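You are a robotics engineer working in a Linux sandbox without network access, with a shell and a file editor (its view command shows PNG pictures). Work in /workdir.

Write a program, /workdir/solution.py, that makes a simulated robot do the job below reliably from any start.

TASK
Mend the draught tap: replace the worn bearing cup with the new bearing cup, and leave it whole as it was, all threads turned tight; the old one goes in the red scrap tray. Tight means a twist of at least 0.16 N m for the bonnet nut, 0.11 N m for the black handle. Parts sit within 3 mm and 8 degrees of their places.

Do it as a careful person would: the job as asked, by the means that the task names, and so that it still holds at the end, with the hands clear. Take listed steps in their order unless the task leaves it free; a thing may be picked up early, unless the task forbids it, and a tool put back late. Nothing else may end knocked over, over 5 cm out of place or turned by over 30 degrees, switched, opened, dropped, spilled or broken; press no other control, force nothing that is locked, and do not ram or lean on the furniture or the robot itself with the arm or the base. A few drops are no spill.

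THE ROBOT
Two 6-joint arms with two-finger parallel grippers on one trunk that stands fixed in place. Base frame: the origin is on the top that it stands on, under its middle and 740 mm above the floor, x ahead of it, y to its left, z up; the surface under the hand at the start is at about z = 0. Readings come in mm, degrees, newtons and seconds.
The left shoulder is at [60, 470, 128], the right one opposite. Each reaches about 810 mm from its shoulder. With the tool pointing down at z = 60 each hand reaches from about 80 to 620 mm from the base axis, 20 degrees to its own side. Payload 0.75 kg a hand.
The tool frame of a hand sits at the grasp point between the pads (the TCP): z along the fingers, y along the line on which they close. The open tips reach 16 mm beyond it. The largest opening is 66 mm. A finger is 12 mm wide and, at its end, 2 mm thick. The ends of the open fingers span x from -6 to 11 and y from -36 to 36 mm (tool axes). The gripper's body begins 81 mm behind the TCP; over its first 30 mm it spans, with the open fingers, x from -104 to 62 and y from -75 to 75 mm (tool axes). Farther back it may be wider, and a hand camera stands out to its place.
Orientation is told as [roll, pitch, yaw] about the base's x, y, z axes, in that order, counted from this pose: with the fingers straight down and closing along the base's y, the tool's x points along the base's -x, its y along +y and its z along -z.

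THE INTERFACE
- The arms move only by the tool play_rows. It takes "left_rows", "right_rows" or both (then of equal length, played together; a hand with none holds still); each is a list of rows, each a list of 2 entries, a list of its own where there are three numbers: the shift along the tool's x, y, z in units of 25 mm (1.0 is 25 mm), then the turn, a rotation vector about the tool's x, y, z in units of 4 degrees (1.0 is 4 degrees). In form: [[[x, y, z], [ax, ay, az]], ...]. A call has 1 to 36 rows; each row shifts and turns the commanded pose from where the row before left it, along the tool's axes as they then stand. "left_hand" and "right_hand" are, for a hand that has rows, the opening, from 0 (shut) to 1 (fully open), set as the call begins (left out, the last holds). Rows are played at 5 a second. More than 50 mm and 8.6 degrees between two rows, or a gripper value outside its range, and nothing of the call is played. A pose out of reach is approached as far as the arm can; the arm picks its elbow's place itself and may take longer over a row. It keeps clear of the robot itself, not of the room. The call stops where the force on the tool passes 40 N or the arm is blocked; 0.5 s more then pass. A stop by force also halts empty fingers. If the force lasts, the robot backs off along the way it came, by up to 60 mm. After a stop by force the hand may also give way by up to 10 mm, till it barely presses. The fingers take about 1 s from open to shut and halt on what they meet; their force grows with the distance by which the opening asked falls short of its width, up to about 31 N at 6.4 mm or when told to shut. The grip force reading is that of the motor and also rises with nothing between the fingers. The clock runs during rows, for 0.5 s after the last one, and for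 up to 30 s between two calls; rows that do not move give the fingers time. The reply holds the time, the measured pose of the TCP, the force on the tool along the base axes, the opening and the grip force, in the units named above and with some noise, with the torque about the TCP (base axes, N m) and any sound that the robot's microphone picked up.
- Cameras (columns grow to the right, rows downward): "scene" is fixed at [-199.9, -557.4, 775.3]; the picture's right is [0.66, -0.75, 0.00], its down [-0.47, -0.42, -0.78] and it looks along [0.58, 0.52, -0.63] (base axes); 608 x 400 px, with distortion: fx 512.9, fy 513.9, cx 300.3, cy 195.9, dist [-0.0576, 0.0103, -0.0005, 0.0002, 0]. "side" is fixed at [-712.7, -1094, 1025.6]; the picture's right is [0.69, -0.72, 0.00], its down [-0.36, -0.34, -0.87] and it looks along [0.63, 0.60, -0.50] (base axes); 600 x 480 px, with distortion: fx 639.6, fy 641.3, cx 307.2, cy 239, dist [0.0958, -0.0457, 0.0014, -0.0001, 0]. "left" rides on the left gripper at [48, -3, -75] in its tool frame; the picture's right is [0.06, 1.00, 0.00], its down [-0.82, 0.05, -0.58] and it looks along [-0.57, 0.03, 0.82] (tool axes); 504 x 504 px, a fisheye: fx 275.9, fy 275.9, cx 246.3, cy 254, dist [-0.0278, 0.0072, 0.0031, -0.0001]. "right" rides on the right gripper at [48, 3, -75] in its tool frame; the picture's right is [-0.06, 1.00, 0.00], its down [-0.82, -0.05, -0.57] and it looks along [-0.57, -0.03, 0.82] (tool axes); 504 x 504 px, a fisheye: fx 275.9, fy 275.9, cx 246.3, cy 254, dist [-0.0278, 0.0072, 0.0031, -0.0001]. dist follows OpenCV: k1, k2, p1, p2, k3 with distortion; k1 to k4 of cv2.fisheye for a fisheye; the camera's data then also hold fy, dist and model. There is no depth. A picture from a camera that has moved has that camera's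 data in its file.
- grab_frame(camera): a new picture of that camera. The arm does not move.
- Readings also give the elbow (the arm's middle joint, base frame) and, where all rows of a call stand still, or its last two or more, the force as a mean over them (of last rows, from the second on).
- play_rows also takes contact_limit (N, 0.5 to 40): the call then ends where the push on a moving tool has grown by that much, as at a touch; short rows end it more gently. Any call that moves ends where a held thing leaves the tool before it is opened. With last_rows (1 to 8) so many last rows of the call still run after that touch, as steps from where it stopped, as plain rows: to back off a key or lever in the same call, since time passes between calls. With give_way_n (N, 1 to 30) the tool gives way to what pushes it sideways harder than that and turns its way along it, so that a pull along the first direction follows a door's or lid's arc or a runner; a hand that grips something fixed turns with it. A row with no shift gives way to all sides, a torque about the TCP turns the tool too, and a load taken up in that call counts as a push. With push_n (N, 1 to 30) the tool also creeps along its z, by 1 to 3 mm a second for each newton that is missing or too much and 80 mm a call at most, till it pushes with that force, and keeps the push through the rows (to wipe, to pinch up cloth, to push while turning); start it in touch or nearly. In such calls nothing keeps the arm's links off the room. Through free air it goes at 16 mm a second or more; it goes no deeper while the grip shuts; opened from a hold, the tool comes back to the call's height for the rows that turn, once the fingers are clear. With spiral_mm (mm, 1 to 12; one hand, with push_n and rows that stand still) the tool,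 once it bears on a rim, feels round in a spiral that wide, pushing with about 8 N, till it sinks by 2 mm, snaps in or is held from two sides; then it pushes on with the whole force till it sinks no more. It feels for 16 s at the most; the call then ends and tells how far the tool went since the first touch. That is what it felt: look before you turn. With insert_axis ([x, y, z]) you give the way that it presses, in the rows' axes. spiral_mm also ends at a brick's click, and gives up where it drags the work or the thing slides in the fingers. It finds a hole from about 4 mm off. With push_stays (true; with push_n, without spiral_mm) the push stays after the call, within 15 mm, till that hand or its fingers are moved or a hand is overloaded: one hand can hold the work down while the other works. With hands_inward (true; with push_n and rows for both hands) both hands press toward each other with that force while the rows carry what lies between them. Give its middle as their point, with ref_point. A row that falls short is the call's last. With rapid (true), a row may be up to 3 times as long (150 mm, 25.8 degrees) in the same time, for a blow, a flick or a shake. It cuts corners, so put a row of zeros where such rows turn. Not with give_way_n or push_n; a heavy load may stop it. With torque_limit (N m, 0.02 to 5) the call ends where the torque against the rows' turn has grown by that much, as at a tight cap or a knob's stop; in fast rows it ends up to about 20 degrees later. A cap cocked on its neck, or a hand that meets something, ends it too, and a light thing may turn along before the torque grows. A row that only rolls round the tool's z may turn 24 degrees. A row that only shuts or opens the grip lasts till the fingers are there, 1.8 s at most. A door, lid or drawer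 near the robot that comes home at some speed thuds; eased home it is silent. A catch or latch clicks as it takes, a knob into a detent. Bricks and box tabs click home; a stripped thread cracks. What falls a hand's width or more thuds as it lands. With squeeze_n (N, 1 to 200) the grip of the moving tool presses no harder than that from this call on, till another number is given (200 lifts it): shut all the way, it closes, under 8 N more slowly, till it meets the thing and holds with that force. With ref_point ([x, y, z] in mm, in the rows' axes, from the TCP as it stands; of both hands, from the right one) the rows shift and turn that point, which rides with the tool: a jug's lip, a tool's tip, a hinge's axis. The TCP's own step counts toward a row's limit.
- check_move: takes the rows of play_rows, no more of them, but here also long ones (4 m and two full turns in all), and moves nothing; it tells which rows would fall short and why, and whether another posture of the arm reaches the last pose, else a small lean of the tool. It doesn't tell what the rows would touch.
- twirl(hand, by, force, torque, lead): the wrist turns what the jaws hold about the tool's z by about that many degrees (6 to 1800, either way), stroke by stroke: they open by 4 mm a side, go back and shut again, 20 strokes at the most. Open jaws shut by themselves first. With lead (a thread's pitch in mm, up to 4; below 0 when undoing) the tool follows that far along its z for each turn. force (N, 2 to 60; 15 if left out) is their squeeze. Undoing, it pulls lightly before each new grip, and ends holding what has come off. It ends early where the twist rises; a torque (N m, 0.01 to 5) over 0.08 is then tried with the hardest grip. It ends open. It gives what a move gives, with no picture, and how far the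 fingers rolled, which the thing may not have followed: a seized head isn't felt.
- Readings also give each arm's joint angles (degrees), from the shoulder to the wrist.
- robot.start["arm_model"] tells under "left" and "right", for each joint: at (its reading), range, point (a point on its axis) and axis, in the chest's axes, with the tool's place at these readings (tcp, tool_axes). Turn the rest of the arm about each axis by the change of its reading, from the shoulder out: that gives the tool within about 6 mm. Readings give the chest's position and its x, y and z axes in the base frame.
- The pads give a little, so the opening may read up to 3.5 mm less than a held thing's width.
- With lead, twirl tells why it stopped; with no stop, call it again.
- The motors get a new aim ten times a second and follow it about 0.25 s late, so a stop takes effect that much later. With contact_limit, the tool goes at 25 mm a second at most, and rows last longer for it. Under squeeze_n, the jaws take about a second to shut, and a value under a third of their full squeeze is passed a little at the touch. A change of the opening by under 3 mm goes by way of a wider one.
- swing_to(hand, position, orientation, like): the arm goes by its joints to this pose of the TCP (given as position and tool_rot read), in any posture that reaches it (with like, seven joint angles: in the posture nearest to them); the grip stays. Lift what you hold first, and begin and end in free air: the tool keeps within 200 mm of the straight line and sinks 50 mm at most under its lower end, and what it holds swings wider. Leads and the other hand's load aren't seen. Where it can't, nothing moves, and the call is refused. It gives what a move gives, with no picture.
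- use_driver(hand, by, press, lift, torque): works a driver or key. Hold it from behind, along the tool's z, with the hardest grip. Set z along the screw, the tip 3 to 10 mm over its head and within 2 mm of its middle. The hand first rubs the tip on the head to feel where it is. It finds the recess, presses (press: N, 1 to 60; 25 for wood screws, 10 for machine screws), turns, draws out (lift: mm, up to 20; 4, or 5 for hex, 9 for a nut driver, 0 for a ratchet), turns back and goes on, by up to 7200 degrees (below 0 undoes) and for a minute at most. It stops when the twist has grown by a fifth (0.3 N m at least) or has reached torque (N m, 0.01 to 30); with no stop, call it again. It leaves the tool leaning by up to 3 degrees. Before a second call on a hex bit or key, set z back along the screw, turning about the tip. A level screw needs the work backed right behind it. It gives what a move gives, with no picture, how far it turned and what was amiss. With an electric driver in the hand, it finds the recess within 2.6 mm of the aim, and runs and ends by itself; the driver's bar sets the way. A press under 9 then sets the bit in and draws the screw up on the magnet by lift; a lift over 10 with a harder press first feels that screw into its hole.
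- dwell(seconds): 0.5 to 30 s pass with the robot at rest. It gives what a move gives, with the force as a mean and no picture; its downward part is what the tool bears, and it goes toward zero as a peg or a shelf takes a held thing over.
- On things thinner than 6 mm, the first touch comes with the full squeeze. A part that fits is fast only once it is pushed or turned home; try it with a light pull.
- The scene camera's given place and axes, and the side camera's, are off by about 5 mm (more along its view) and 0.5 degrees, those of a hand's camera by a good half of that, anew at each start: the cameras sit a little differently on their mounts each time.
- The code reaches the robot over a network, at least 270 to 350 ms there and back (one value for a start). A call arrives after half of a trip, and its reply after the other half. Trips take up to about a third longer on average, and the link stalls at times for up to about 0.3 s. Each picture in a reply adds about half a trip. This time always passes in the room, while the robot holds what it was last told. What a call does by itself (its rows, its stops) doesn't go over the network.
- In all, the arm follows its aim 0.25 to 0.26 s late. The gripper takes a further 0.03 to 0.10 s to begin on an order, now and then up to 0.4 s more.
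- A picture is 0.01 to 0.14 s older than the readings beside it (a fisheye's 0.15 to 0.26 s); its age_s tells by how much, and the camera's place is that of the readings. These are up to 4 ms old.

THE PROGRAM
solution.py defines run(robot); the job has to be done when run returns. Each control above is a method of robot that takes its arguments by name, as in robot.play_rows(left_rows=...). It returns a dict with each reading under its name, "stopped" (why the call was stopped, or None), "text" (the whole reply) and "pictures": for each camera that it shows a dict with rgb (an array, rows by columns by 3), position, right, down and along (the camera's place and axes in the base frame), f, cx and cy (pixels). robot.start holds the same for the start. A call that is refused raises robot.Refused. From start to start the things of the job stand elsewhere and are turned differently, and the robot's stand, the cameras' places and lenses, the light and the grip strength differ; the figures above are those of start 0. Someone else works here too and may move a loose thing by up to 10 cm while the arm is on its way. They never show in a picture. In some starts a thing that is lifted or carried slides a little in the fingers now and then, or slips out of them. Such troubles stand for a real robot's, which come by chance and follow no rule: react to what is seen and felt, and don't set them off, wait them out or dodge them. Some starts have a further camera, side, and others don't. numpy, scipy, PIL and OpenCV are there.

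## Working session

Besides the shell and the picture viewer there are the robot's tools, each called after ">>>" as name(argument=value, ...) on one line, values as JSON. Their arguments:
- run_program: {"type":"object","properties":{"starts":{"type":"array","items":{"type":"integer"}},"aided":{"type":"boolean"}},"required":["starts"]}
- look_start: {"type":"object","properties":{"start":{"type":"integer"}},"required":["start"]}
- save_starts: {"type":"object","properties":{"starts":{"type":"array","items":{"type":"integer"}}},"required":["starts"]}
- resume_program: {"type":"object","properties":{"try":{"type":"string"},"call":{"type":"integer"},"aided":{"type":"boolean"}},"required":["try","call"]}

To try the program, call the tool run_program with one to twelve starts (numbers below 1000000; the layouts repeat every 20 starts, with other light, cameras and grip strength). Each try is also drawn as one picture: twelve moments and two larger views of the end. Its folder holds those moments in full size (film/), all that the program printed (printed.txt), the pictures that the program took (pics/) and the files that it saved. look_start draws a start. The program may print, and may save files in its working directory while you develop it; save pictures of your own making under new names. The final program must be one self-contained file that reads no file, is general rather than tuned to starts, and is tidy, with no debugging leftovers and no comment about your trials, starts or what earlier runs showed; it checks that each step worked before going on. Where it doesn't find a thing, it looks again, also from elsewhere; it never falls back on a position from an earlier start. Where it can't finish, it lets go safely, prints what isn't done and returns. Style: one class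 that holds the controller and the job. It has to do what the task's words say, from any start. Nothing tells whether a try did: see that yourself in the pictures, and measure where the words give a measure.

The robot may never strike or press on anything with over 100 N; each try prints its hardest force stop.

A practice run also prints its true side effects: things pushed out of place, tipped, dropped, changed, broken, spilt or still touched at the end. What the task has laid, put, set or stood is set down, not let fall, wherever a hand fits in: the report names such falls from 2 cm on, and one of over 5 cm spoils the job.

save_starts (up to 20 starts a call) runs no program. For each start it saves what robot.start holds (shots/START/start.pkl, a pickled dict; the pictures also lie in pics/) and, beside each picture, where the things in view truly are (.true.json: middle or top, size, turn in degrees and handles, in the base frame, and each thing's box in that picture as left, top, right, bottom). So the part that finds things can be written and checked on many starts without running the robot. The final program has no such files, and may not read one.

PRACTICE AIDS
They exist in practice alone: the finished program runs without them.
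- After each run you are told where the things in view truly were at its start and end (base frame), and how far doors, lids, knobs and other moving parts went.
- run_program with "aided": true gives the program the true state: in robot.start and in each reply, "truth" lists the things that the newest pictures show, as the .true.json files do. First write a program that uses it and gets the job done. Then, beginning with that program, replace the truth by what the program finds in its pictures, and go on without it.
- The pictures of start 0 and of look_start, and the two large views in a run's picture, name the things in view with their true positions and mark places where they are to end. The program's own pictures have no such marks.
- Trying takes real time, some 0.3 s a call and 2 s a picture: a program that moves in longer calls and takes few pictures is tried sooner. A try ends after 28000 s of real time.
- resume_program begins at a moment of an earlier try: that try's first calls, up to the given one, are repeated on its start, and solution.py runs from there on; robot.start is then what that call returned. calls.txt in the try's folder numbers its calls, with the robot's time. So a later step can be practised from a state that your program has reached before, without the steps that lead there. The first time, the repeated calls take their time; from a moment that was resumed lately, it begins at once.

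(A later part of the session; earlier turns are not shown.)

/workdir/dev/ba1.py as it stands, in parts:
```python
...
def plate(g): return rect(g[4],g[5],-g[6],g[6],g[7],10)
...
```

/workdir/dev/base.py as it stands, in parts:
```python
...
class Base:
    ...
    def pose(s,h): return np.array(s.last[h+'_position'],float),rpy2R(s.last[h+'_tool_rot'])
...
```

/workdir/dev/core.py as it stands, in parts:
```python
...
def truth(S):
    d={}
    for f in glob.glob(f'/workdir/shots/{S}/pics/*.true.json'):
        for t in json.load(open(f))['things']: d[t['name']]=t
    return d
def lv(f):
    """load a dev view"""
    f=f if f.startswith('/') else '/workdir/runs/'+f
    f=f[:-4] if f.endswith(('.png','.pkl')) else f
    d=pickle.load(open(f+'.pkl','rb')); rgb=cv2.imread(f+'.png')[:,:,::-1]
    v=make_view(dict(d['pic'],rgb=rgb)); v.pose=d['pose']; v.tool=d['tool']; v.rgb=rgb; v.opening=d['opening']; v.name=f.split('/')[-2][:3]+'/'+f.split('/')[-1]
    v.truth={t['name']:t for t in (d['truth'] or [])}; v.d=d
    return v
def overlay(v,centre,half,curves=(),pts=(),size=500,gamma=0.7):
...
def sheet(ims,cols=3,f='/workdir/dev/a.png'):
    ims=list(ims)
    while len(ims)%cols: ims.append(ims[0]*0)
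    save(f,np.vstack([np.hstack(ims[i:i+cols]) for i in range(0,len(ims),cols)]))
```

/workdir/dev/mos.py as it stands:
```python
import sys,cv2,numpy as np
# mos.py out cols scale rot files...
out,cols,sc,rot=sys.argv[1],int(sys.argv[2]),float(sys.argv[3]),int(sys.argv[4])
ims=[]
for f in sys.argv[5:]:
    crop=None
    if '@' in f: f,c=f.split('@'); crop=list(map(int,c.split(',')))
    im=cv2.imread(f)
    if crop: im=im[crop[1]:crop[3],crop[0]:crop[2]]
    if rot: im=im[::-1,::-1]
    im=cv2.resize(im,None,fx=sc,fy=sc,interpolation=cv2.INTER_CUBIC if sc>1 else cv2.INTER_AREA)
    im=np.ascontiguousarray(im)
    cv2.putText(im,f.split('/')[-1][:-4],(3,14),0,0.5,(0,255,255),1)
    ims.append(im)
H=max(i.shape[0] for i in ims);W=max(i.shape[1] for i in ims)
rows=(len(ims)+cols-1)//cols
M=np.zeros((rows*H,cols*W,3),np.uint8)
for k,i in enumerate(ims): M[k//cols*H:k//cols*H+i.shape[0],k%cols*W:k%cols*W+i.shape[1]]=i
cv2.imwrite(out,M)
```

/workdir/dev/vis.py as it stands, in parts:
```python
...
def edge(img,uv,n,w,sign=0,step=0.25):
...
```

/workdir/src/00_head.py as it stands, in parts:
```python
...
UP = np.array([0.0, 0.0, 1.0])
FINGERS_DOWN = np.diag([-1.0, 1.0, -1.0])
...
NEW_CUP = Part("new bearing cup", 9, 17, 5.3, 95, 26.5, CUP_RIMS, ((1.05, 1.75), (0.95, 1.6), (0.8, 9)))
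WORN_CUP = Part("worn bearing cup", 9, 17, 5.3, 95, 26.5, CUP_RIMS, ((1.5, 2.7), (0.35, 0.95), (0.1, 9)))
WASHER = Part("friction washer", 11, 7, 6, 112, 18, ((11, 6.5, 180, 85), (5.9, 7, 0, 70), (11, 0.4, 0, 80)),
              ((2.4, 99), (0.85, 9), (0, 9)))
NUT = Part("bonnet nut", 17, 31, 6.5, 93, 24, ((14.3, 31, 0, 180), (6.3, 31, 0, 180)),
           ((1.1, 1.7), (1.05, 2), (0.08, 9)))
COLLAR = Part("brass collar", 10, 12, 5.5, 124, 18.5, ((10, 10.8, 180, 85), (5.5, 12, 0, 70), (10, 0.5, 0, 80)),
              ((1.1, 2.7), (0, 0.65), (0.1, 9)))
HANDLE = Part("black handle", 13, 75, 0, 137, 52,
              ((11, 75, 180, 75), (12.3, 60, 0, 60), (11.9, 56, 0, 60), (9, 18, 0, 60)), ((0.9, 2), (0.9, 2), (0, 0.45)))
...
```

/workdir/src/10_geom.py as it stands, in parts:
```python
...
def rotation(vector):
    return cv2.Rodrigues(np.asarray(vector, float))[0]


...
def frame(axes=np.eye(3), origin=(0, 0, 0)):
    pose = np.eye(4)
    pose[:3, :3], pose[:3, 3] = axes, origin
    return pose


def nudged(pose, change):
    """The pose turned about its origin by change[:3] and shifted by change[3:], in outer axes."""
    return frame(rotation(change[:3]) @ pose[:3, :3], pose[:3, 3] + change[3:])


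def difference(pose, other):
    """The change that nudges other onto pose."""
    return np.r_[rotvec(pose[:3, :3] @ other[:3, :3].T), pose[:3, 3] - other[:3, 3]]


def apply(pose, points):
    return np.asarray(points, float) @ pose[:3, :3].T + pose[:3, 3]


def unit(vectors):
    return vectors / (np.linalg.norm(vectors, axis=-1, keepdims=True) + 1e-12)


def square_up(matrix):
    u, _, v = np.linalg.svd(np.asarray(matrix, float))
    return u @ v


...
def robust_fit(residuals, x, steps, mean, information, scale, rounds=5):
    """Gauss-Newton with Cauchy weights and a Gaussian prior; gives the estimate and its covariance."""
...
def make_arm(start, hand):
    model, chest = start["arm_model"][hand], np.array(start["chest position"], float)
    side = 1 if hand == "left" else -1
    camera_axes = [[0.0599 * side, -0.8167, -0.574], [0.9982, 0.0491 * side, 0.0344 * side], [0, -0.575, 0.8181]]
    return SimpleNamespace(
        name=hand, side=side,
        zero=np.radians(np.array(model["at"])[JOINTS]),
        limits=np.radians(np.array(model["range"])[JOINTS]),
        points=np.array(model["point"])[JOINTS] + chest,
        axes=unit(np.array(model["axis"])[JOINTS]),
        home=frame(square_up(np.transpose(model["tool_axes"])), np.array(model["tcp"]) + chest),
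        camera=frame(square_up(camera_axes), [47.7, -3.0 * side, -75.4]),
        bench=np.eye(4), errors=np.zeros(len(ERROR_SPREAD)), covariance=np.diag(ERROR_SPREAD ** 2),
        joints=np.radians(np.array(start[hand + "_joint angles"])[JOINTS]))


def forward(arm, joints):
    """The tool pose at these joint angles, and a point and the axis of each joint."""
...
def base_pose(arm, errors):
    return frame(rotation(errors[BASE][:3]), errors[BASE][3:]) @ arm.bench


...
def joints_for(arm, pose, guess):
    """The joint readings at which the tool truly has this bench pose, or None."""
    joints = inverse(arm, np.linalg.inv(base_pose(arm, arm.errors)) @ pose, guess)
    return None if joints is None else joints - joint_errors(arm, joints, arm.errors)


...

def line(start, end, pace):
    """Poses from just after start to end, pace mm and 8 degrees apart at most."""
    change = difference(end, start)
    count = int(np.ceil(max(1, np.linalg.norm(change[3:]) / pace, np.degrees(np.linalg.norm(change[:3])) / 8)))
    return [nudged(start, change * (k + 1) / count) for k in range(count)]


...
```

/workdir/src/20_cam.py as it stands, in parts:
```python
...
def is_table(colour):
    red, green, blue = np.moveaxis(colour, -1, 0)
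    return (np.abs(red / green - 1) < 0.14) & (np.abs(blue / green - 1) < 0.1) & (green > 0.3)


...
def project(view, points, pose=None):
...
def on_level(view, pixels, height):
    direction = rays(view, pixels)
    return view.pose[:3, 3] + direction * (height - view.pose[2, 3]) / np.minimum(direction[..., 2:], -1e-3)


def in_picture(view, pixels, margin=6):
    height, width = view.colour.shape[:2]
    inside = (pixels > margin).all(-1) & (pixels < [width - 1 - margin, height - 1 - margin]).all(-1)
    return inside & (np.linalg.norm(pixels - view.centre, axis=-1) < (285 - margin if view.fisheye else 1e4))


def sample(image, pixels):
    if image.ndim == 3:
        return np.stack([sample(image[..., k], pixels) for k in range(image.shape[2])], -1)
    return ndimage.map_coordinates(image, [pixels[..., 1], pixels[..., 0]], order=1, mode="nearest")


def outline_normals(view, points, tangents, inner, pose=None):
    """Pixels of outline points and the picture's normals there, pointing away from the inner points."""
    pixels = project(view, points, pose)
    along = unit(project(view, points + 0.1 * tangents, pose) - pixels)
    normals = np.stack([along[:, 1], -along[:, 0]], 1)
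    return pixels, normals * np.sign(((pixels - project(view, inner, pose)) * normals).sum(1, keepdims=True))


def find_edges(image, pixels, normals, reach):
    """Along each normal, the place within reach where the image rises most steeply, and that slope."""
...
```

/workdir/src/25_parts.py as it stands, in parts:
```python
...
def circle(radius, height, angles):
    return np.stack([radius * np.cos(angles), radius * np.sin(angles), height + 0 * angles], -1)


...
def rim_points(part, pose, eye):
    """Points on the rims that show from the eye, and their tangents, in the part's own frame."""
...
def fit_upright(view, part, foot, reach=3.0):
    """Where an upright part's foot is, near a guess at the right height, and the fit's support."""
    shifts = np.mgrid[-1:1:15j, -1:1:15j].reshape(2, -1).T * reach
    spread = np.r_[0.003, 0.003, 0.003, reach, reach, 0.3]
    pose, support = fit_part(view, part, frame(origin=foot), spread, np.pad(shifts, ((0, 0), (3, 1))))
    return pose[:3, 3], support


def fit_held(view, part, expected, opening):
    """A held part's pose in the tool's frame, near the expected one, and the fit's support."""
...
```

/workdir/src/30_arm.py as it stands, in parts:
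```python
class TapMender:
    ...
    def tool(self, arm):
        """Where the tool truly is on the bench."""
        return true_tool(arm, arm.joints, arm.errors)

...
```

```bash
cd /workdir/runs; python3 ../dev/mos.py ../dev/a.png 4 0.9 1 005_start0/v021_above.png 005_start0/v023_at.png 007_start0/v065_up.png 008_start0/v069_over.png 008_start0/v077_stem.png 008_start0/v081_stem.png 009_start0/v090_up.png 009_start0/v102_nut.png 010_start0/v135_up.png 010_start0/v144_bare.png 010_start0/v148_bare.png 010_start0/v152_bare.png
```

```text
(no output)
```

View /workdir/dev/a.png

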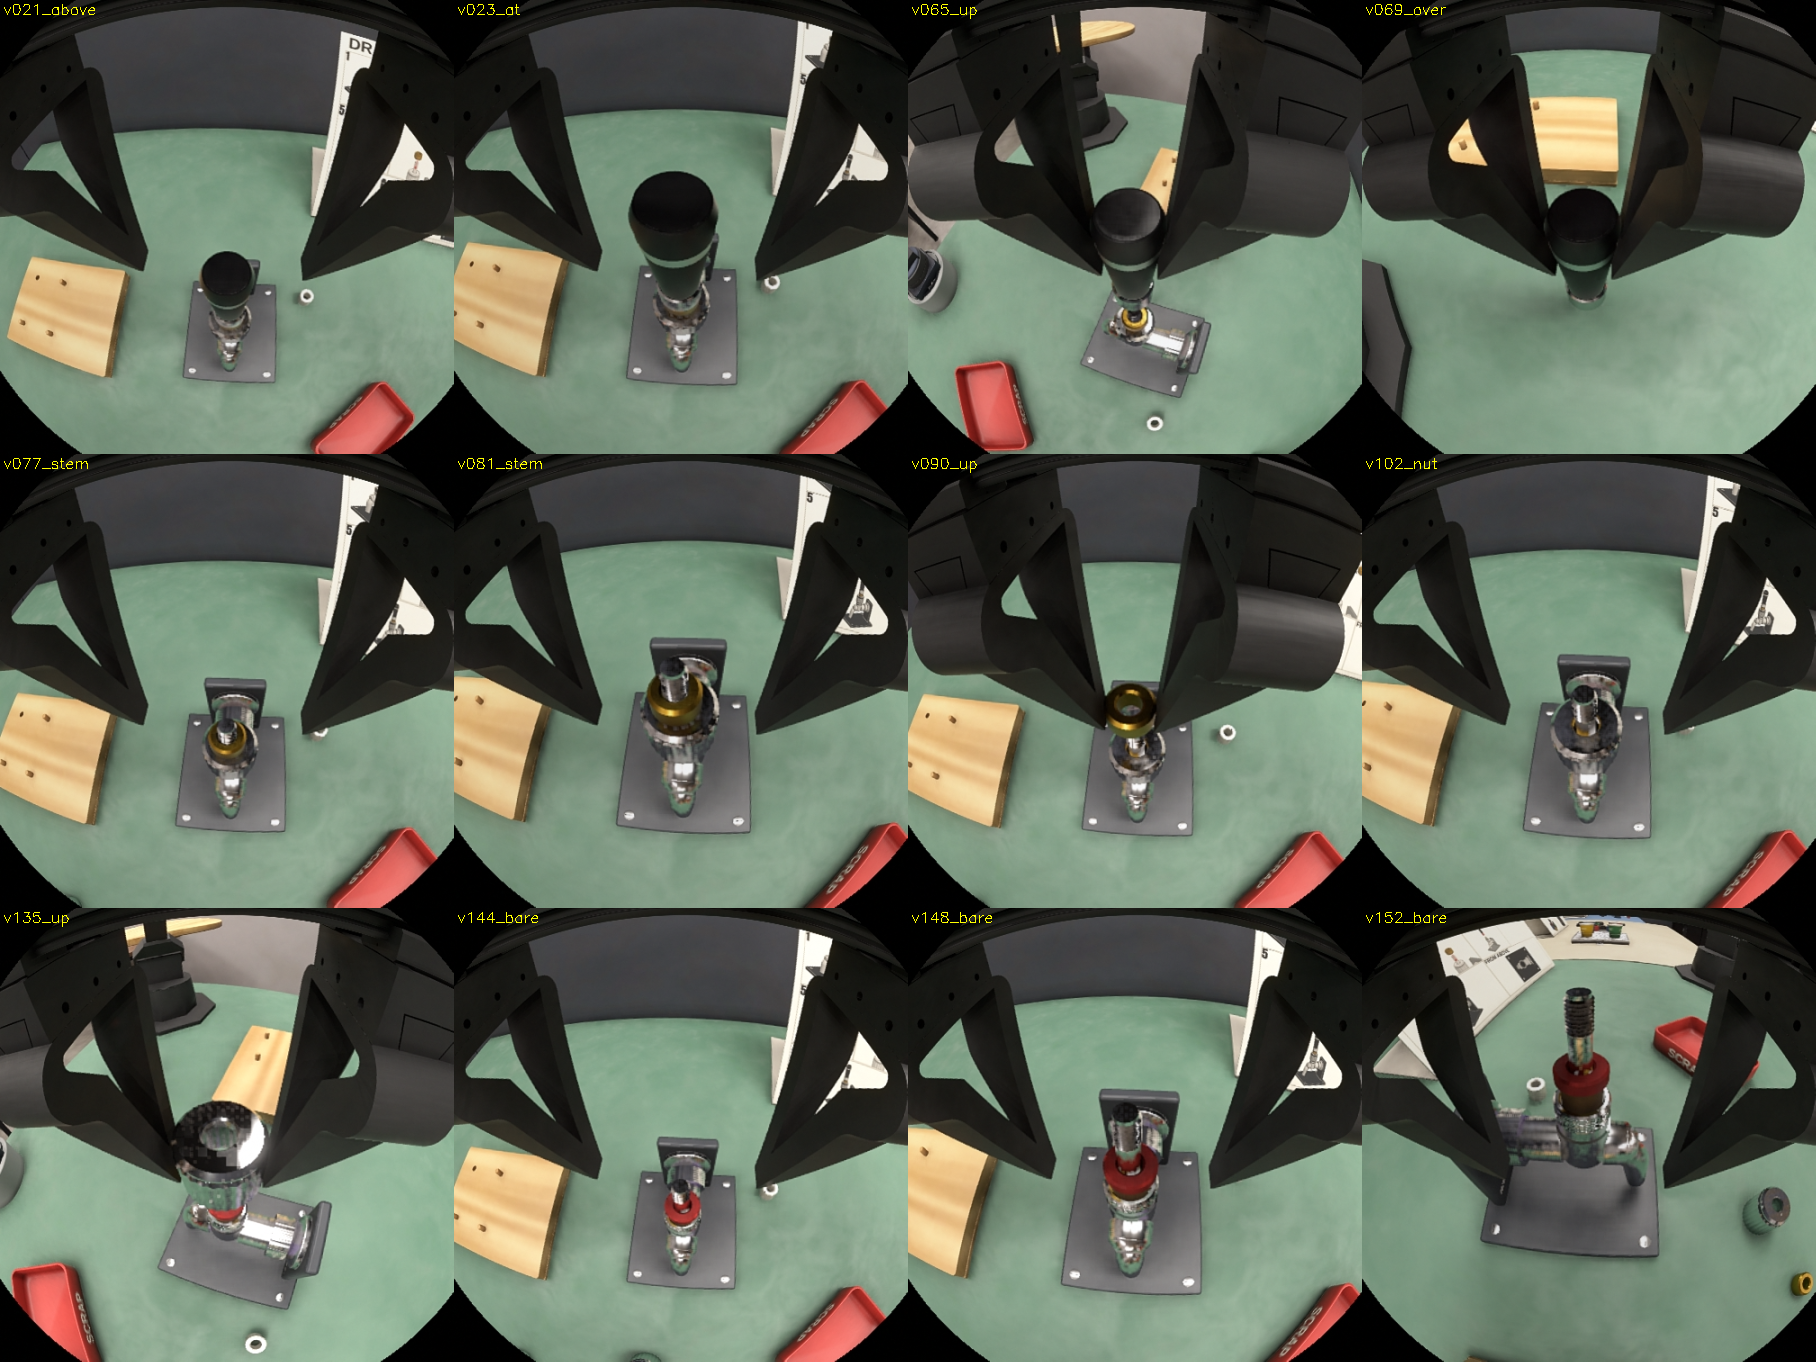

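```bash
cd /workdir/dev; cat > q4.py <<'E'
from core import *
L=[('012_start0/v217_around',WASHER),('012_start0/v239_around',NUT),('013_start0/v271_around',NUT),('017_start0/v357_around',COLLAR),('017_start0/v381_around',HANDLE),('011_start0/v195_cup',WORN_CUP)]
ims=[]
for f,P in L:
    v=lv(f); t=v.truth[P.name]; c=np.array(t['centre'])-[345,70,0]; c[2]=t['foot_top_z'][0]
    foot,sup=fit_upright(v,P,c)
    pts,_=rim_points(P,frame(origin=foot),v.pose[:3,3])
    print(f,c,foot-c,sup)
    ims.append(overlay(v,project(v,foot+UP*P.height*.6),40 if P.radius<12 else 90,[project(v,pts+foot)],size=450))
L=[('012_start0/v220_held',WASHER),('012_start0/v242_held',NUT),('010_start0/v137_over',NUT),('017_start0/v360_held',COLLAR),('008_start0/v069_over',HANDLE),('011_start0/v199_up',WORN_CUP)]
for f,P in L:
    v=lv(f); t=v.truth[P.name]; c=np.array(t['centre'])-[345,70,0]; c[2]=t['foot_top_z'][0]
    ct=apply(np.linalg.inv(v.tool),c)
    e=frame(FINGERS_DOWN,[0,0,round(ct[2])])
    h,sup=fit_held(v,P,e,v.opening)
    W=v.tool@h
    pts,_=rim_points(P,W,v.pose[:3,3])
    print(f,ct,h[:3,3],np.degrees(difference(h,e)[:3]),sup,t['tilt'])
    ims.append(overlay(v,project(v,apply(W,UP*P.height*.6)),40 if P.radius<12 else 90,[project(v,apply(W,pts))],size=450))
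sheet(ims,4)
E
python3 q4.py
```

```text
012_start0/v217_around [-106.  108.    0.] [-0.02  0.98 -0.66] 0.5857142857142857
012_start0/v239_around [-104.   86.    0.] [-0.39  0.49 -0.56] 0.7868852459016393
013_start0/v271_around [-88.  73.   0.] [-0.66  0.55 -0.48] 0.7540983606557377
017_start0/v357_around [-191.   99.    0.] [-0.62  0.58 -0.42] 0.75
017_start0/v381_around [-187.  170.    0.] [-1.02  0.13  0.19] 0.6956521739130435
011_start0/v195_cup [ 0.  0. 95.] [-0.83  0.26 -0.27] 0.559322033898305
012_start0/v220_held [-0.95 -0.46 18.06] [-0.2   0.31 19.29] [ 0.16  4.52 -0.  ] 0.8076923076923077 0
012_start0/v242_held [ 66.49  73.14 200.4 ] [  0.   0. 200.] [0. 0. 0.] nan 0
010_start0/v137_over [ 0.4  -0.44 20.59] [ 2.15  0.08 20.64] [0.13 0.44 0.  ] 0.6639344262295082 0
017_start0/v360_held [-0.59 -1.03 19.67] [-0.43  0.44 21.73] [-0.08  1.3   0.  ] 0.7346938775510204 0
008_start0/v069_over [ 0.52 -0.33 60.56] [ 1.65  0.34 63.14] [ 0.13  3.21 -0.  ] 0.8148148148148148 1
011_start0/v199_up [-0.68  0.19 25.77] [-0.62  0.28 28.11] [ 0.42 -0.    0.  ] 0.7906976744186046 0/workdir/src/25_parts.py:42: RuntimeWarning: Mean of empty slice.
  change = trials[(np.sqrt(np.minimum(steps, 0.6)).mean(1) - 0.003 * ((trials / spread) ** 2).sum(1)).argmax()]
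numpy/_core/_methods.py:136: RuntimeWarning: invalid value encountered in divide
  ret = um.true_divide(
/workdir/src/25_parts.py:51: RuntimeWarning: invalid value encountered in scalar divide
  return nudged(pose, change), (np.abs(misses(change)) < 1.3).sum() / len(points)
```

View /workdir/dev/a.png

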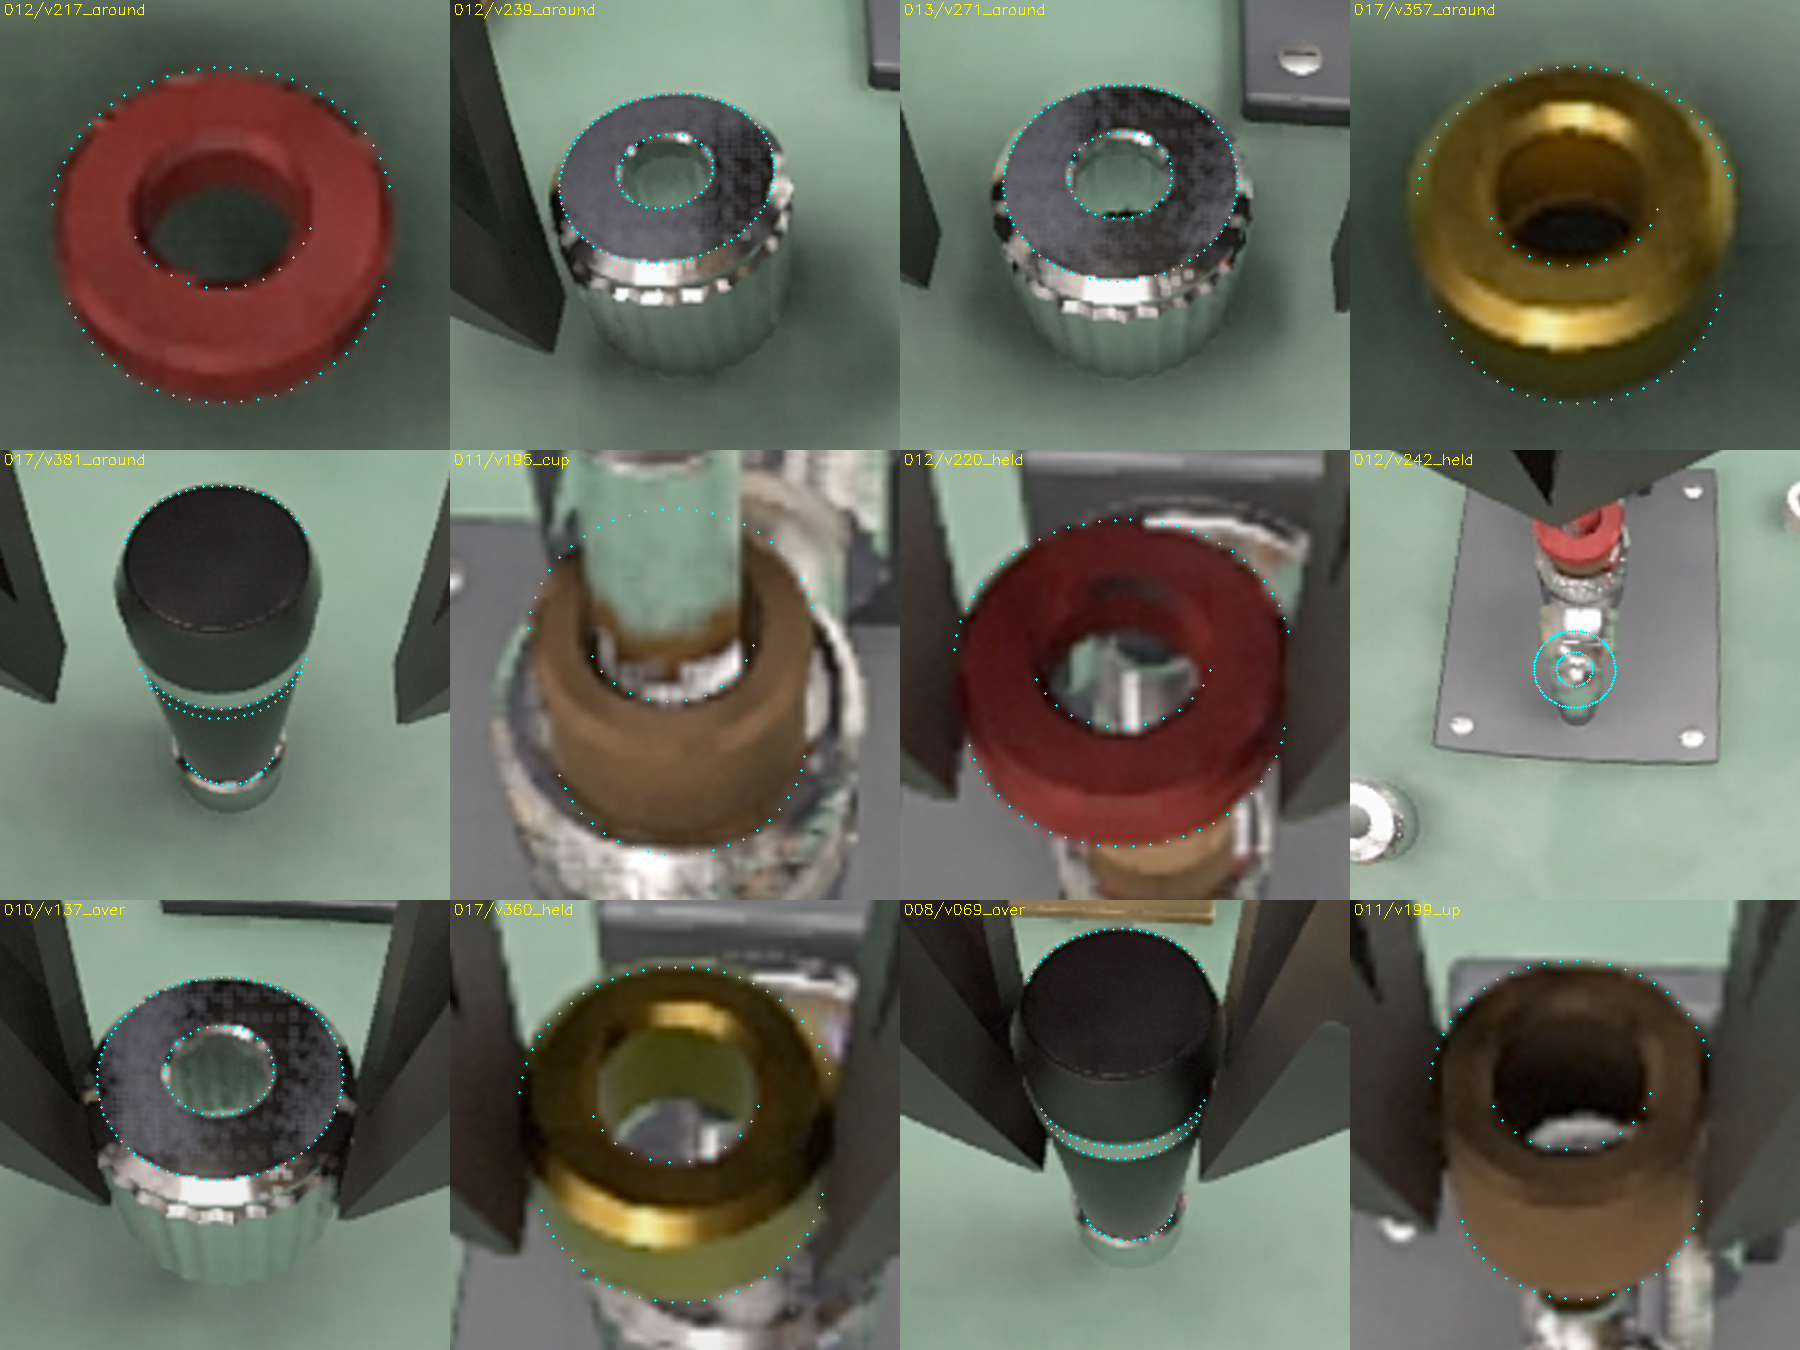

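```bash
cd /workdir/dev; cat > q5.py <<'E'
from core import *
from scipy.optimize import least_squares
import sys
fs=sorted(glob.glob('/workdir/runs/0[01]*/v*.pkl'))
V=[lv(f) for f in fs]
def rimpts(rim,eye,foot,P):
    p=P._replace(rims=(rim,)); return rim_points(p,frame(origin=foot),eye)
for P in [NEW_CUP,WORN_CUP,WASHER,NUT,COLLAR,HANDLE]:
    D=[]
    for v in V:
        t=v.truth.get(P.name)
        if not t or t['tilt']>0: continue
        c=np.array(t['centre'])-[345,70,0]; c[2]=t['foot_top_z'][0]
        if c[2]>0.5 and (np.hypot(*c[:2])<10 and c[2]<151): continue
        px=project(v,c+[0,0,P.height/2]); d=np.linalg.norm(c+[0,0,P.height]-v.pose[:3,3])
        if not in_picture(v,px,25) or d>200: continue
        foot,sup=fit_upright(v,P,c)
        if sup<0.55 or np.abs(foot-c).max()>2.5: continue
        obs=[]
        for rim in P.rims:
            pts,tan=rimpts(rim,v.pose[:3,3],foot,P)
            pix,n=outline_normals(v,pts+foot,tan,pts*UP+foot)
            found,sl=find_edges(v.colour,pix,n,2.5); g=sl>0.04
            obs.append((pts[g],found[g],n[g]))
        D.append((v,c,obs))
    nr=len(P.rims)
    def res(x):
        r=[x[:nr]/0.5,x[nr:2*nr]/1.0]
        for k,(v,c,obs) in enumerate(D):
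            dx=x[2*nr+3*k:2*nr+3*k+3]; r.append(dx/[.15,.15,.15])
            for j,(pts,found,n) in enumerate(obs):
                q=pts*np.r_[[1+x[j]/P.rims[j][0]]*2,1]+UP*x[nr+j]
                r.append(((project(v,q+c+dx)-found)*n).sum(1)/0.7)
        return np.concatenate(r)
    if not D: continue
    s=least_squares(res,np.zeros(2*nr+3*len(D)),loss='soft_l1')
    print(P.name,len(D),[(round(r[0]+s.x[j],2),round(r[1]+s.x[nr+j],2)) for j,r in enumerate(P.rims)],'was',[r[:2] for r in P.rims]); print(s.x[2*nr:].reshape(-1,3).T)
E
python3 q5.py 2>&1 | sed 's/np.float64//g'
cat > q6.py <<'E'
from core import *
ims=[]
for f in ['010_start0/v144_bare','010_start0/v146_bare','010_start0/v148_bare','010_start0/v150_bare','010_start0/v152_bare','010_start0/v154_bare','011_start0/v189_cup','011_start0/v192_cup']:
    v=lv(f); t=v.truth['ball lever']; print(f,t['centre'],t['tilt'],t['foot_top_z'],v.tool[:3,3])
    a=np.linspace(0,6.28,24)
    ims.append(overlay(v,project(v,[0,0,142]),40,[project(v,circle(4.5,150,a)),project(v,circle(4.75,135,a))],size=450))
sheet(ims,4)
E
python3 q6.py
```

```text
new bearing cup 1 [((8.96), (15.68)), ((5.28), (16.51)), ((8.79), (-0.14))] was [(9, 16.6), (5.3, 17), (9, 0.4)]
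[[-0.29]
 [ 0.07]
 [-0.04]]
worn bearing cup 1 [((8.26), (15.98)), ((5.32), (15.2)), ((8.95), (-2.03))] was [(9, 16.6), (5.3, 17), (9, 0.4)]
[[-0.14]
 [ 0.06]
 [-0.06]]
friction washer 3 [((10.78), (5.65)), ((5.84), (6.42)), ((10.55), (-0.97))] was [(11, 6.5), (5.9, 7), (11, 0.4)]
[[-0.44  0.37 -0.02]
 [ 0.22  0.52  0.92]
 [ 0.07  0.03 -0.31]]
bonnet nut 9 [((14.6), (29.01)), ((6.51), (29.11))] was [(14.3, 31), (6.3, 31)]
[[-0.44 -0.1  -0.22 -0.44 -0.15 -0.31  0.82  0.29  0.39]
 [ 0.89  0.54  0.44  0.15  0.06  0.26  0.84  0.41  0.66]
 [ 0.25  0.26 -0.07 -0.09 -0.02  0.03 -0.06 -0.1  -0.03]]
brass collar 11 [((9.43), (10.41)), ((5.23), (10.29)), ((10.36), (0.55))] was [(10, 10.8), (5.5, 12), (10, 0.5)]
[[-0.63 -0.28 -0.44 -0.14 -0.29 -0.04 -0.33 -0.31  0.51 -0.24 -0.47]
 [ 1.14  0.88  1.12  1.08  0.07  0.17  0.34  0.08  0.38  0.82  1.41]
 [ 0.03  0.07 -0.35 -0.05 -0.02  0.02  0.05  0.    0.12 -0.01 -0.07]]
black handle 6 [((10.9), (74.45)), ((12.03), (57.29)), ((11.94), (56.38)), ((9.8), (17.88))] was [(11, 75), (12.3, 60), (11.9, 56), (9, 18)]
[[-0.9  -0.65 -0.53  0.26  0.71 -0.08]
 [-1.11 -1.37  1.2   1.14  0.1   0.24]
 [-0.05  0.08 -0.09  0.05 -0.04  0.02]]
010_start0/v144_bare [345.0, 70.0, 111.0] 0 [72.0, 150.0] [ -1.47   1.52 189.94]
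010_start0/v146_bare [345.0, 70.0, 111.0] 0 [72.0, 150.0] [  0.04   1.   151.97]
010_start0/v148_bare [345.0, 70.0, 111.0] 0 [72.0, 150.0] [  0.63  -0.06 129.83]
010_start0/v150_bare [345.0, 70.0, 111.0] 0 [72.0, 150.0] [ -1.41   0.76 146.22]
010_start0/v152_bare [345.0, 70.0, 111.0] 0 [72.0, 150.0] [ -2.74  27.02 103.84]
010_start0/v154_bare [345.0, 70.0, 111.0] 0 [72.0, 150.0] [-3.42 41.58 84.2 ]
011_start0/v189_cup [345.0, 70.0, 111.0] 0 [72.0, 150.0] [ -5.08   1.94 186.33]
011_start0/v192_cup [345.0, 70.0, 111.0] 0 [72.0, 150.0] [  0.32   1.3  149.45]
```

View /workdir/dev/a.png

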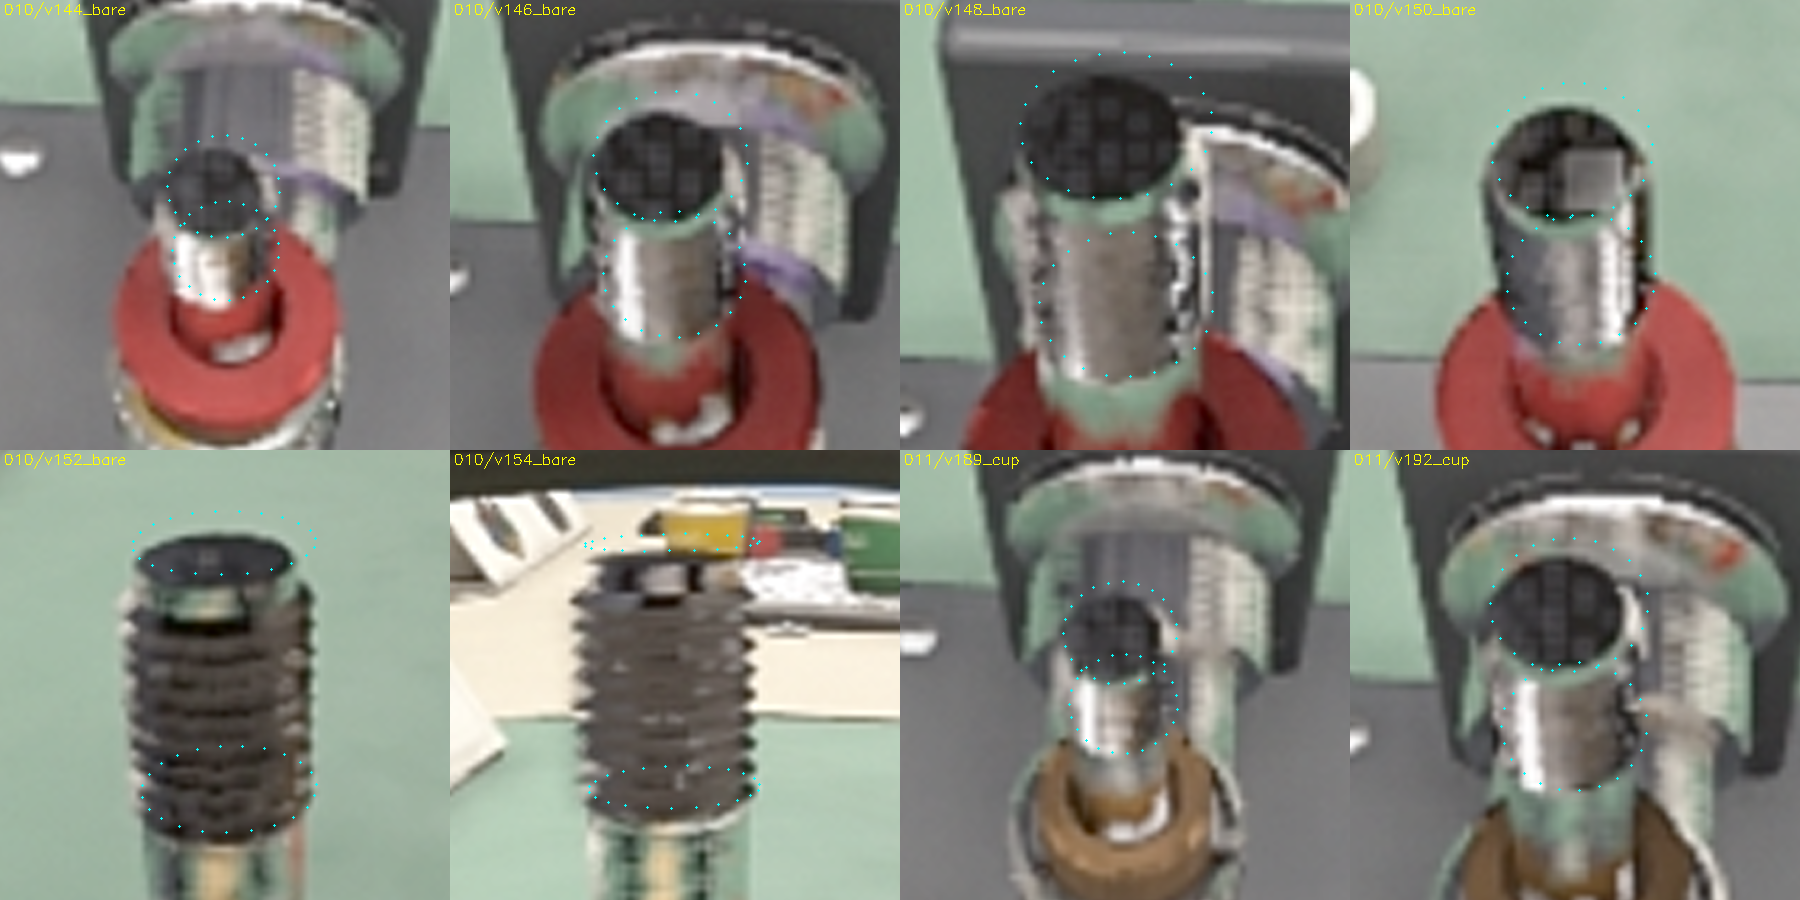

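```bash
cd /workdir; cp -r src dev/src_old; cat > src/00_head.py <<'E'
"""Replace the bearing cup of the draught tap.

All lengths are in mm. Work is planned in the bench frame: its origin is on the table under the
lever, x runs from the spout to the back plate, z is up. Each arm keeps a Kalman estimate of its
own errors (joint offsets, sag, camera mount, place of the bench) from pictures of the tap's plate.
"""
import itertools
from collections import namedtuple
from types import SimpleNamespace

import cv2
import numpy as np
from scipy import ndimage
from scipy.spatial.transform import Rotation

HANDS = ("left", "right")
JOINTS = [0, 1, 3, 4, 5, 6]
UP = np.array([0.0, 0.0, 1.0])
FINGERS_DOWN = np.diag([-1.0, 1.0, -1.0])
FULL_OPENING = 66.0
TIP = 16.4          # from the TCP to the fingertips
WRIST = 199.7       # from the TCP back to the wrist's centre
REACH = 596.0       # from the shoulder to the wrist's centre, with the elbow still bent
ROLL_END = 165.0    # degrees that the wrist may roll either way

# An arm's errors: joint offsets, camera mount, sag per N m, and the base's place on the bench.
OFFSETS, MOUNT, SAG, BASE = slice(0, 6), slice(6, 12), slice(12, 16), slice(16, 22)
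ERROR_SPREAD = np.r_[np.radians([1, 1, 1, 2.5, 2.5, 4]), np.radians([0.45] * 3), 2.5, 2.5, 4,
                     np.radians([0.2, 0.2, 0.4, 0.4]), np.radians([0.3, 0.3, 4]), 30, 30, 5]
PLAY_SPREAD = np.r_[np.radians([0.08] * 3), 0.35, 0.35, 0.35]

# The tap and its stand.
PLATE = (-55.3, 75.3, -55.3, 55.3, 5.7)
SCREWS = np.array([[-44.3, -44, 5.7], [-44.3, 44, 5.7], [62.7, 44, 5.7], [62.7, -44, 5.7]])
LEVER_TOP = 150.0
PITCH = 1.5

# Tints are bounds on red / green, blue / green and green, with the table's colour as 1.
WHITE = ((1.05, 1.75), (0.95, 1.6), (0.8, 9))
RED = ((2.4, 99), (0.85, 9), (0, 9))

# A part's heights count from its foot. seat: the foot's height in the whole tap. grip: the TCP's height.
# rims: radius, height, bearing from the camera and half width of the arcs that show as edges.
# thread: degrees that it surely turns freely, N m to tighten it by, and the height at which its bore begins.
Thread = namedtuple("Thread", "run twist mouth")
Part = namedtuple("Part", "name radius height bore seat grip rims tint thread", defaults=[None])
CUP_RIMS = ((9, 16.2, 180, 85), (5.3, 17, 0, 70), (8.9, 0.3, 0, 80))
NEW_CUP = Part("new bearing cup", 9, 17, 5.3, 95, 26.5, CUP_RIMS, WHITE)
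WORN_CUP = Part("worn bearing cup", 9, 17, 5.3, 95, 26.5, CUP_RIMS, ((1.5, 2.7), (0.35, 0.95), (0.1, 9)))
WASHER = Part("friction washer", 11, 7, 6, 112, 17, ((10.8, 6.3, 180, 85), (5.85, 7, 0, 70), (10.7, 0, 0, 80)), RED)
NUT = Part("bonnet nut", 17, 30, 6.5, 93, 24, ((14.6, 29.7, 0, 180), (6.5, 29.8, 0, 180)),
           ((1.1, 1.7), (1.05, 2), (0.08, 9)), Thread(960, 0.23, 26))
COLLAR = Part("brass collar", 10, 12, 5.5, 124, 18.5, ((9.6, 10.9, 180, 85), (5.25, 11, 0, 70), (10.1, 0.8, 0, 80)),
              ((1.1, 2.7), (0, 0.65), (0.1, 9)))
HANDLE = Part("black handle", 13, 75, 0, 137, 50,
              ((10.9, 75, 180, 75), (12.3, 61, 0, 60), (11.9, 57, 0, 60), (9.3, 18.5, 0, 60)),
              ((0.9, 2), (0.9, 2), (0, 0.45)), Thread(1260, 0.16, 0))
LEVER = Part("lever", 4.75, LEVER_TOP, 0, 0, 0,
             ((3.7, 150, 0, 180),) + tuple((4.75, z, side, 0) for z in range(138, 148) for side in (-86, 86)), None)

# The chart of the table.
CELL = 5.0
CHART = np.stack(np.meshgrid(np.arange(-400, 450, CELL), np.arange(-600, 600, CELL), [0.0], indexing="ij"), -1)[:, :, 0]


class Mishap(Exception):
    """A step went wrong and may be tried again."""


class Unfinished(Exception):
    """The job cannot go on."""

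E
python3 - <<'E'
s=open('/workdir/src/10_geom.py').read()
i=s.index('def line(start')
s=s[:i].rstrip()+'''


# ---------------------------------------------------------------- reach and paths

def shoulder(arm):
    return apply(base_pose(arm, arm.errors), arm.points[1])


def lean_of(pose):
    return np.degrees(np.arccos(min(1, abs(pose[2, 2]))))


def within_reach(arm, pose, pivot=None):
    """The pose, leaned outward about a point (or the TCP) no more than the arm needs to reach it."""
    pivot, root = pose[:3, 3] if pivot is None else pivot, shoulder(arm)
    axis = unit(np.cross(pivot - root, UP))
    for lean in np.radians(np.arange(0, 50, 0.5)):
        turn = rotation(axis * lean)
        leaned = frame(turn, pivot - turn @ pivot) @ pose
        if np.linalg.norm(apply(leaned, [0, 0, -WRIST]) - root) <= REACH:
            break
    return leaned


def posture(arm, pose):
    """The joint readings, elbow up and within their ranges, at which the tool has this bench pose, or None."""
    local = np.linalg.inv(base_pose(arm, arm.errors)) @ pose
    x, y, _ = apply(local, [0, 0, -WRIST]) - arm.points[1]
    guess = np.r_[-arm.side * np.arctan2(y, x), np.radians([10, 70, 0, 100, 0])]
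    unrolled, _, axes = forward(arm, guess)
    guess[5] = np.arctan2(np.cross(unrolled[:3, 1], local[:3, 1]) @ axes[5], unrolled[:3, 1] @ local[:3, 1])
    joints = joints_for(arm, pose, guess)
    if joints is None:
        return None
    joints = (joints + np.pi) % (2 * np.pi) - np.pi
    inside = (joints > arm.limits[:, 0] + 0.06) & (joints < arm.limits[:, 1] - 0.06)
    return joints if inside.all() else None


def rows_needed(start, end, pace):
    change = difference(end, start)
    return max(np.linalg.norm(change[3:]) / pace, np.degrees(np.linalg.norm(change[:3])) / 8)


def line(start, end, pace):
    """Poses from just after start to end, pace mm and 8 degrees apart at most."""
    count = int(np.ceil(max(1, rows_needed(start, end, pace))))
    return [nudged(start, difference(end, start) * (k + 1) / count) for k in range(count)]


def joint_line(arm, start, end, pace):
    """Joint angles from just after start to end, between which the tool goes pace mm and 8 degrees at most."""
    poses = [forward(arm, joints)[0] for joints in np.linspace(start, end, 7)]
    count = int(np.ceil(max(1, 6.3 * max(rows_needed(a, b, pace) for a, b in zip(poses, poses[1:])))))
    return list(np.linspace(start, end, count + 1)[1:])


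def shrinking_spiral(arm, aim, rows=14):
    """Aims that shake the joints' friction out, so that the tool comes to rest close to the aim."""
    outward = unit((aim[:3, 3] - arm.points[1]) * [1, 1, 0])
    across = 5 * np.cross(UP, outward) + 8 * UP
    return [shifted(aim, (6 * outward * np.cos(k * np.pi / 2) + across * np.sin(k * np.pi / 2)) * (1 - k / rows))
            for k in range(rows + 1)]


def gripper_points(opening):
    """Points on the fingers and the gripper's body, in the tool's frame."""
    points = [[x, y, -81] for x in np.linspace(-104, 62, 9) for y in np.linspace(-75, 75, 8)]
    points += [[x, y, -62] for x in (48, 72) for y in (-18, 18)]
    for share, side, (front, outer) in itertools.product(np.linspace(0, 1, 6), (-1, 1), np.ndindex(2, 2)):
        x = 11 + 20 * share if front else -6 - 14 * share
        points.append([x, side * (opening / 2 + outer * (3 + 39 * share ** 1.5)), TIP - 97 * share])
    return np.array(points, float)

'''
s=s.replace('''def difference(pose, other):''','''def shifted(pose, shift):
    return frame(pose[:3, :3], pose[:3, 3] + shift)


def difference(pose, other):''')
s=s.replace('''def square_up(matrix):''','''def level_distance(points, other):
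    return np.linalg.norm((np.asarray(points, float) - other)[..., :2], axis=-1)


def shortfall(value, wanted):
    return np.maximum(0, wanted - value)


def square_up(matrix):''')
s=s.replace('''        joints=np.radians(np.array(start[hand + "_joint angles"])[JOINTS]))''','''        joints=np.radians(np.array(start[hand + "_joint angles"])[JOINTS]),
        droop=np.zeros(6), drag=np.zeros(6), part=None, hold=None, oriented=False, studied=False, parked=False)''')
open('/workdir/src/10_geom.py','w').write(s)
E
cat > src/25_parts.py <<'E'

# ---------------------------------------------------------------- the parts and the tray

def circle(radius, height, angles):
    return np.stack([radius * np.cos(angles), radius * np.sin(angles), height + 0 * angles], -1)


def has_tint(colour, tint):
    red, green, blue = np.moveaxis(colour, -1, 0)
    return np.all([(low < value) & (value < high)
                   for value, (low, high) in zip((red / green, blue / green, green), tint)], 0)


def tinted(view, part):
    """The pixels that have the part's colour, or its glare."""
    mask = has_tint(view.colour, part.tint)
    glare = view.colour > 0.95 * view.white
    if part in (NEW_CUP, NUT):
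        mask |= glare.sum(2) >= 2
    elif part is COLLAR:
        mask |= glare[..., 0]
    return mask


def share(view, mask, points):
    """The share of the points, along their last axis, that fall on the mask."""
    pixels = project(view, points)
    return (sample(mask.astype(np.float32), pixels) * in_picture(view, pixels, 2)).mean(-1)


def rim_points(part, pose, eye):
    """Points on the rims that show from the eye, and their tangents, in the part's own frame."""
    x, y, _ = apply(np.linalg.inv(pose), eye)
    points = []
    for radius, height, bearing, half in part.rims:
        if bearing == 0 and half < 180:
            half = min(half, np.degrees(np.arccos(min(1, 1.3 * part.radius / np.hypot(x, y)))))
        angles = np.arctan2(y, x) + np.radians(bearing + np.linspace(-half, half, max(1, int(half * radius / 30))))
        points += list(circle(radius, height, angles))
    return np.array(points), np.cross(UP, points)


def fit_part(view, part, pose, spread, trials, shown=None):
    """Lay the part's rims over the picture's edges: first the best of some trial changes of its pose, then
    a fit within the spread. Gives the new pose and the share of the rims that lie on an edge."""
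    points, tangents = rim_points(part, pose, view.pose[:3, 3])
    if shown is not None:
        visible = shown(apply(pose, points))
        points, tangents = points[visible], tangents[visible]

    def outline(change):
        placed = nudged(pose, change)
        return outline_normals(view, apply(placed, points), tangents @ placed[:3, :3].T, apply(placed, points * UP))
    _, normals = outline(np.zeros(6))
    arms = points @ pose[:3, :3].T
    tried = project(view, pose[:3, 3] + arms + np.cross(trials[:, None, :3], arms) + trials[:, None, 3:])
    steps = np.linalg.norm(sample(view.colour, tried + 1.3 * normals) - sample(view.colour, tried - 1.3 * normals), axis=-1)
    change = trials[(np.sqrt(np.minimum(steps, 0.6)).mean(1) - 0.003 * ((trials / spread) ** 2).sum(1)).argmax()]
    for reach in (2.5, 1.5):
        pixels, normals = outline(change)
        found, slopes = find_edges(view.colour, pixels, normals, reach)
        good = (slopes > 0.03) & in_picture(view, pixels)

        def misses(trial):
            return ((project(view, apply(nudged(pose, trial), points)) - found) * normals).sum(1)[good] / 0.7
        change, _ = robust_fit(misses, change, PLAY_SPREAD / 10, 0, np.diag(spread ** -2.0), 1)
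    return nudged(pose, change), (np.abs(misses(change)) < 1.3).sum() / len(points)


def fit_upright(view, part, foot, reach, rise=0.3):
    """Where an upright part's foot is, within reach and rise of a guess, and the fit's support."""
    steps = np.linspace(-reach, reach, 2 * int(reach / 0.6) + 1)
    shifts = np.array(list(itertools.product(steps, steps, np.arange(-int(rise), rise))))
    spread = np.r_[0.002, 0.002, 0.002, reach, reach, rise]
    pose, support = fit_part(view, part, frame(origin=foot), spread, np.pad(shifts, ((0, 0), (3, 0))))
    return pose[:3, 3], support


def fit_held(view, part, expected):
    """A held part's pose in the tool's frame, near the expected one, and the fit's support."""
    own = SimpleNamespace(**{**vars(view), "pose": np.linalg.inv(view.tool) @ view.pose})
    tilt, ahead, along = np.mgrid[-0.18:0.18:7j, -5:5:21j, -6:6:13j].reshape(3, -1)
    trials = np.c_[0 * tilt, tilt, 0 * tilt, ahead + tilt * expected[2, 3], 0 * tilt, along]
    spread = np.r_[0.01, 0.03, 0.003, 2 + 0.02 * expected[2, 3], 0.4, 1.5]
    return fit_part(own, part, expected, spread, trials, lambda points: np.abs(points[:, 1]) < 0.82 * part.radius)


def face_ring(part):
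    return circle(part.bore + 0.55 * (0.85 * part.radius - part.bore), part.height, np.linspace(0, 2 * np.pi, 14, False))


def spot_part(view, part, near, reach):
    """Places within reach of a point where the part seems to stand on the table: (score up to 1, foot), best first."""
    mask, ground = tinted(view, part), is_table(view.colour)
    rows, columns = np.nonzero(ndimage.binary_closing(mask, iterations=2 + int(part.bore * 2.5)))
    tops = on_level(view, np.c_[columns, rows], part.height)
    seen = (level_distance(tops, near) < reach) & (level_distance(tops, view.pose[:3, 3]) < 2 * view.pose[2, 3])
    feet = np.pad(np.unique(np.round(tops[seen, :2] / 2), axis=0) * 2, ((0, 0), (0, 1)))
    feet = feet[share(view, mask, feet[:, None] + face_ring(part)) > 0.45]
    sight = feet - view.pose[:3, 3]
    angles = np.arctan2(sight[:, 1:2], sight[:, :1]) + np.linspace(-1.6, 1.6, 9)
    radius = part.radius + 1.5 + np.linalg.norm(sight, axis=1, keepdims=True) / 130
    scores = (share(view, mask, feet[:, None] + face_ring(part)) ** 2
              * (0.15 + 0.85 * share(view, ground, feet[:, None] + circle(radius, part.height, angles)))
              * (0.15 + 0.85 * share(view, ground, feet[:, None] + circle(radius, 0, angles + np.pi))))
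    spots = []
    while len(spots) < 4 and scores.max(initial=0) > 0.15:
        apart = level_distance(feet, feet[scores.argmax()])
        spots.append((scores.max(), feet[(apart < 8) & (scores > 0.93 * scores.max())].mean(0)))
        scores = scores * (apart > 2 * part.radius)
    return spots


def find_part(view, part, near, reach):
    """The foot of the part where a close picture shows it standing on the table, or None."""
    mask, best = tinted(view, part), (0.42, None)
    for guess in [near] + [foot for _, foot in spot_part(view, part, near, reach)]:
        foot, support = fit_upright(view, part, guess * [1, 1, 0], 6)
        if support > best[0] and share(view, mask, foot + face_ring(part)) > 0.55:
            best = (support, foot)
    return best[1]


def tray_cells(view):
    """The cells of the chart that the red tray covers in this picture, and how deep inside it each one lies."""
    red = ndimage.binary_closing(has_tint(view.colour, RED), iterations=3)
    cells = share(view, red, CHART[:, :, None] + np.outer([2, 14, 26], UP)) > 0.9
    return CELL * ndimage.distance_transform_edt(ndimage.binary_fill_holes(cells))

E
```

```text
(no output)
```

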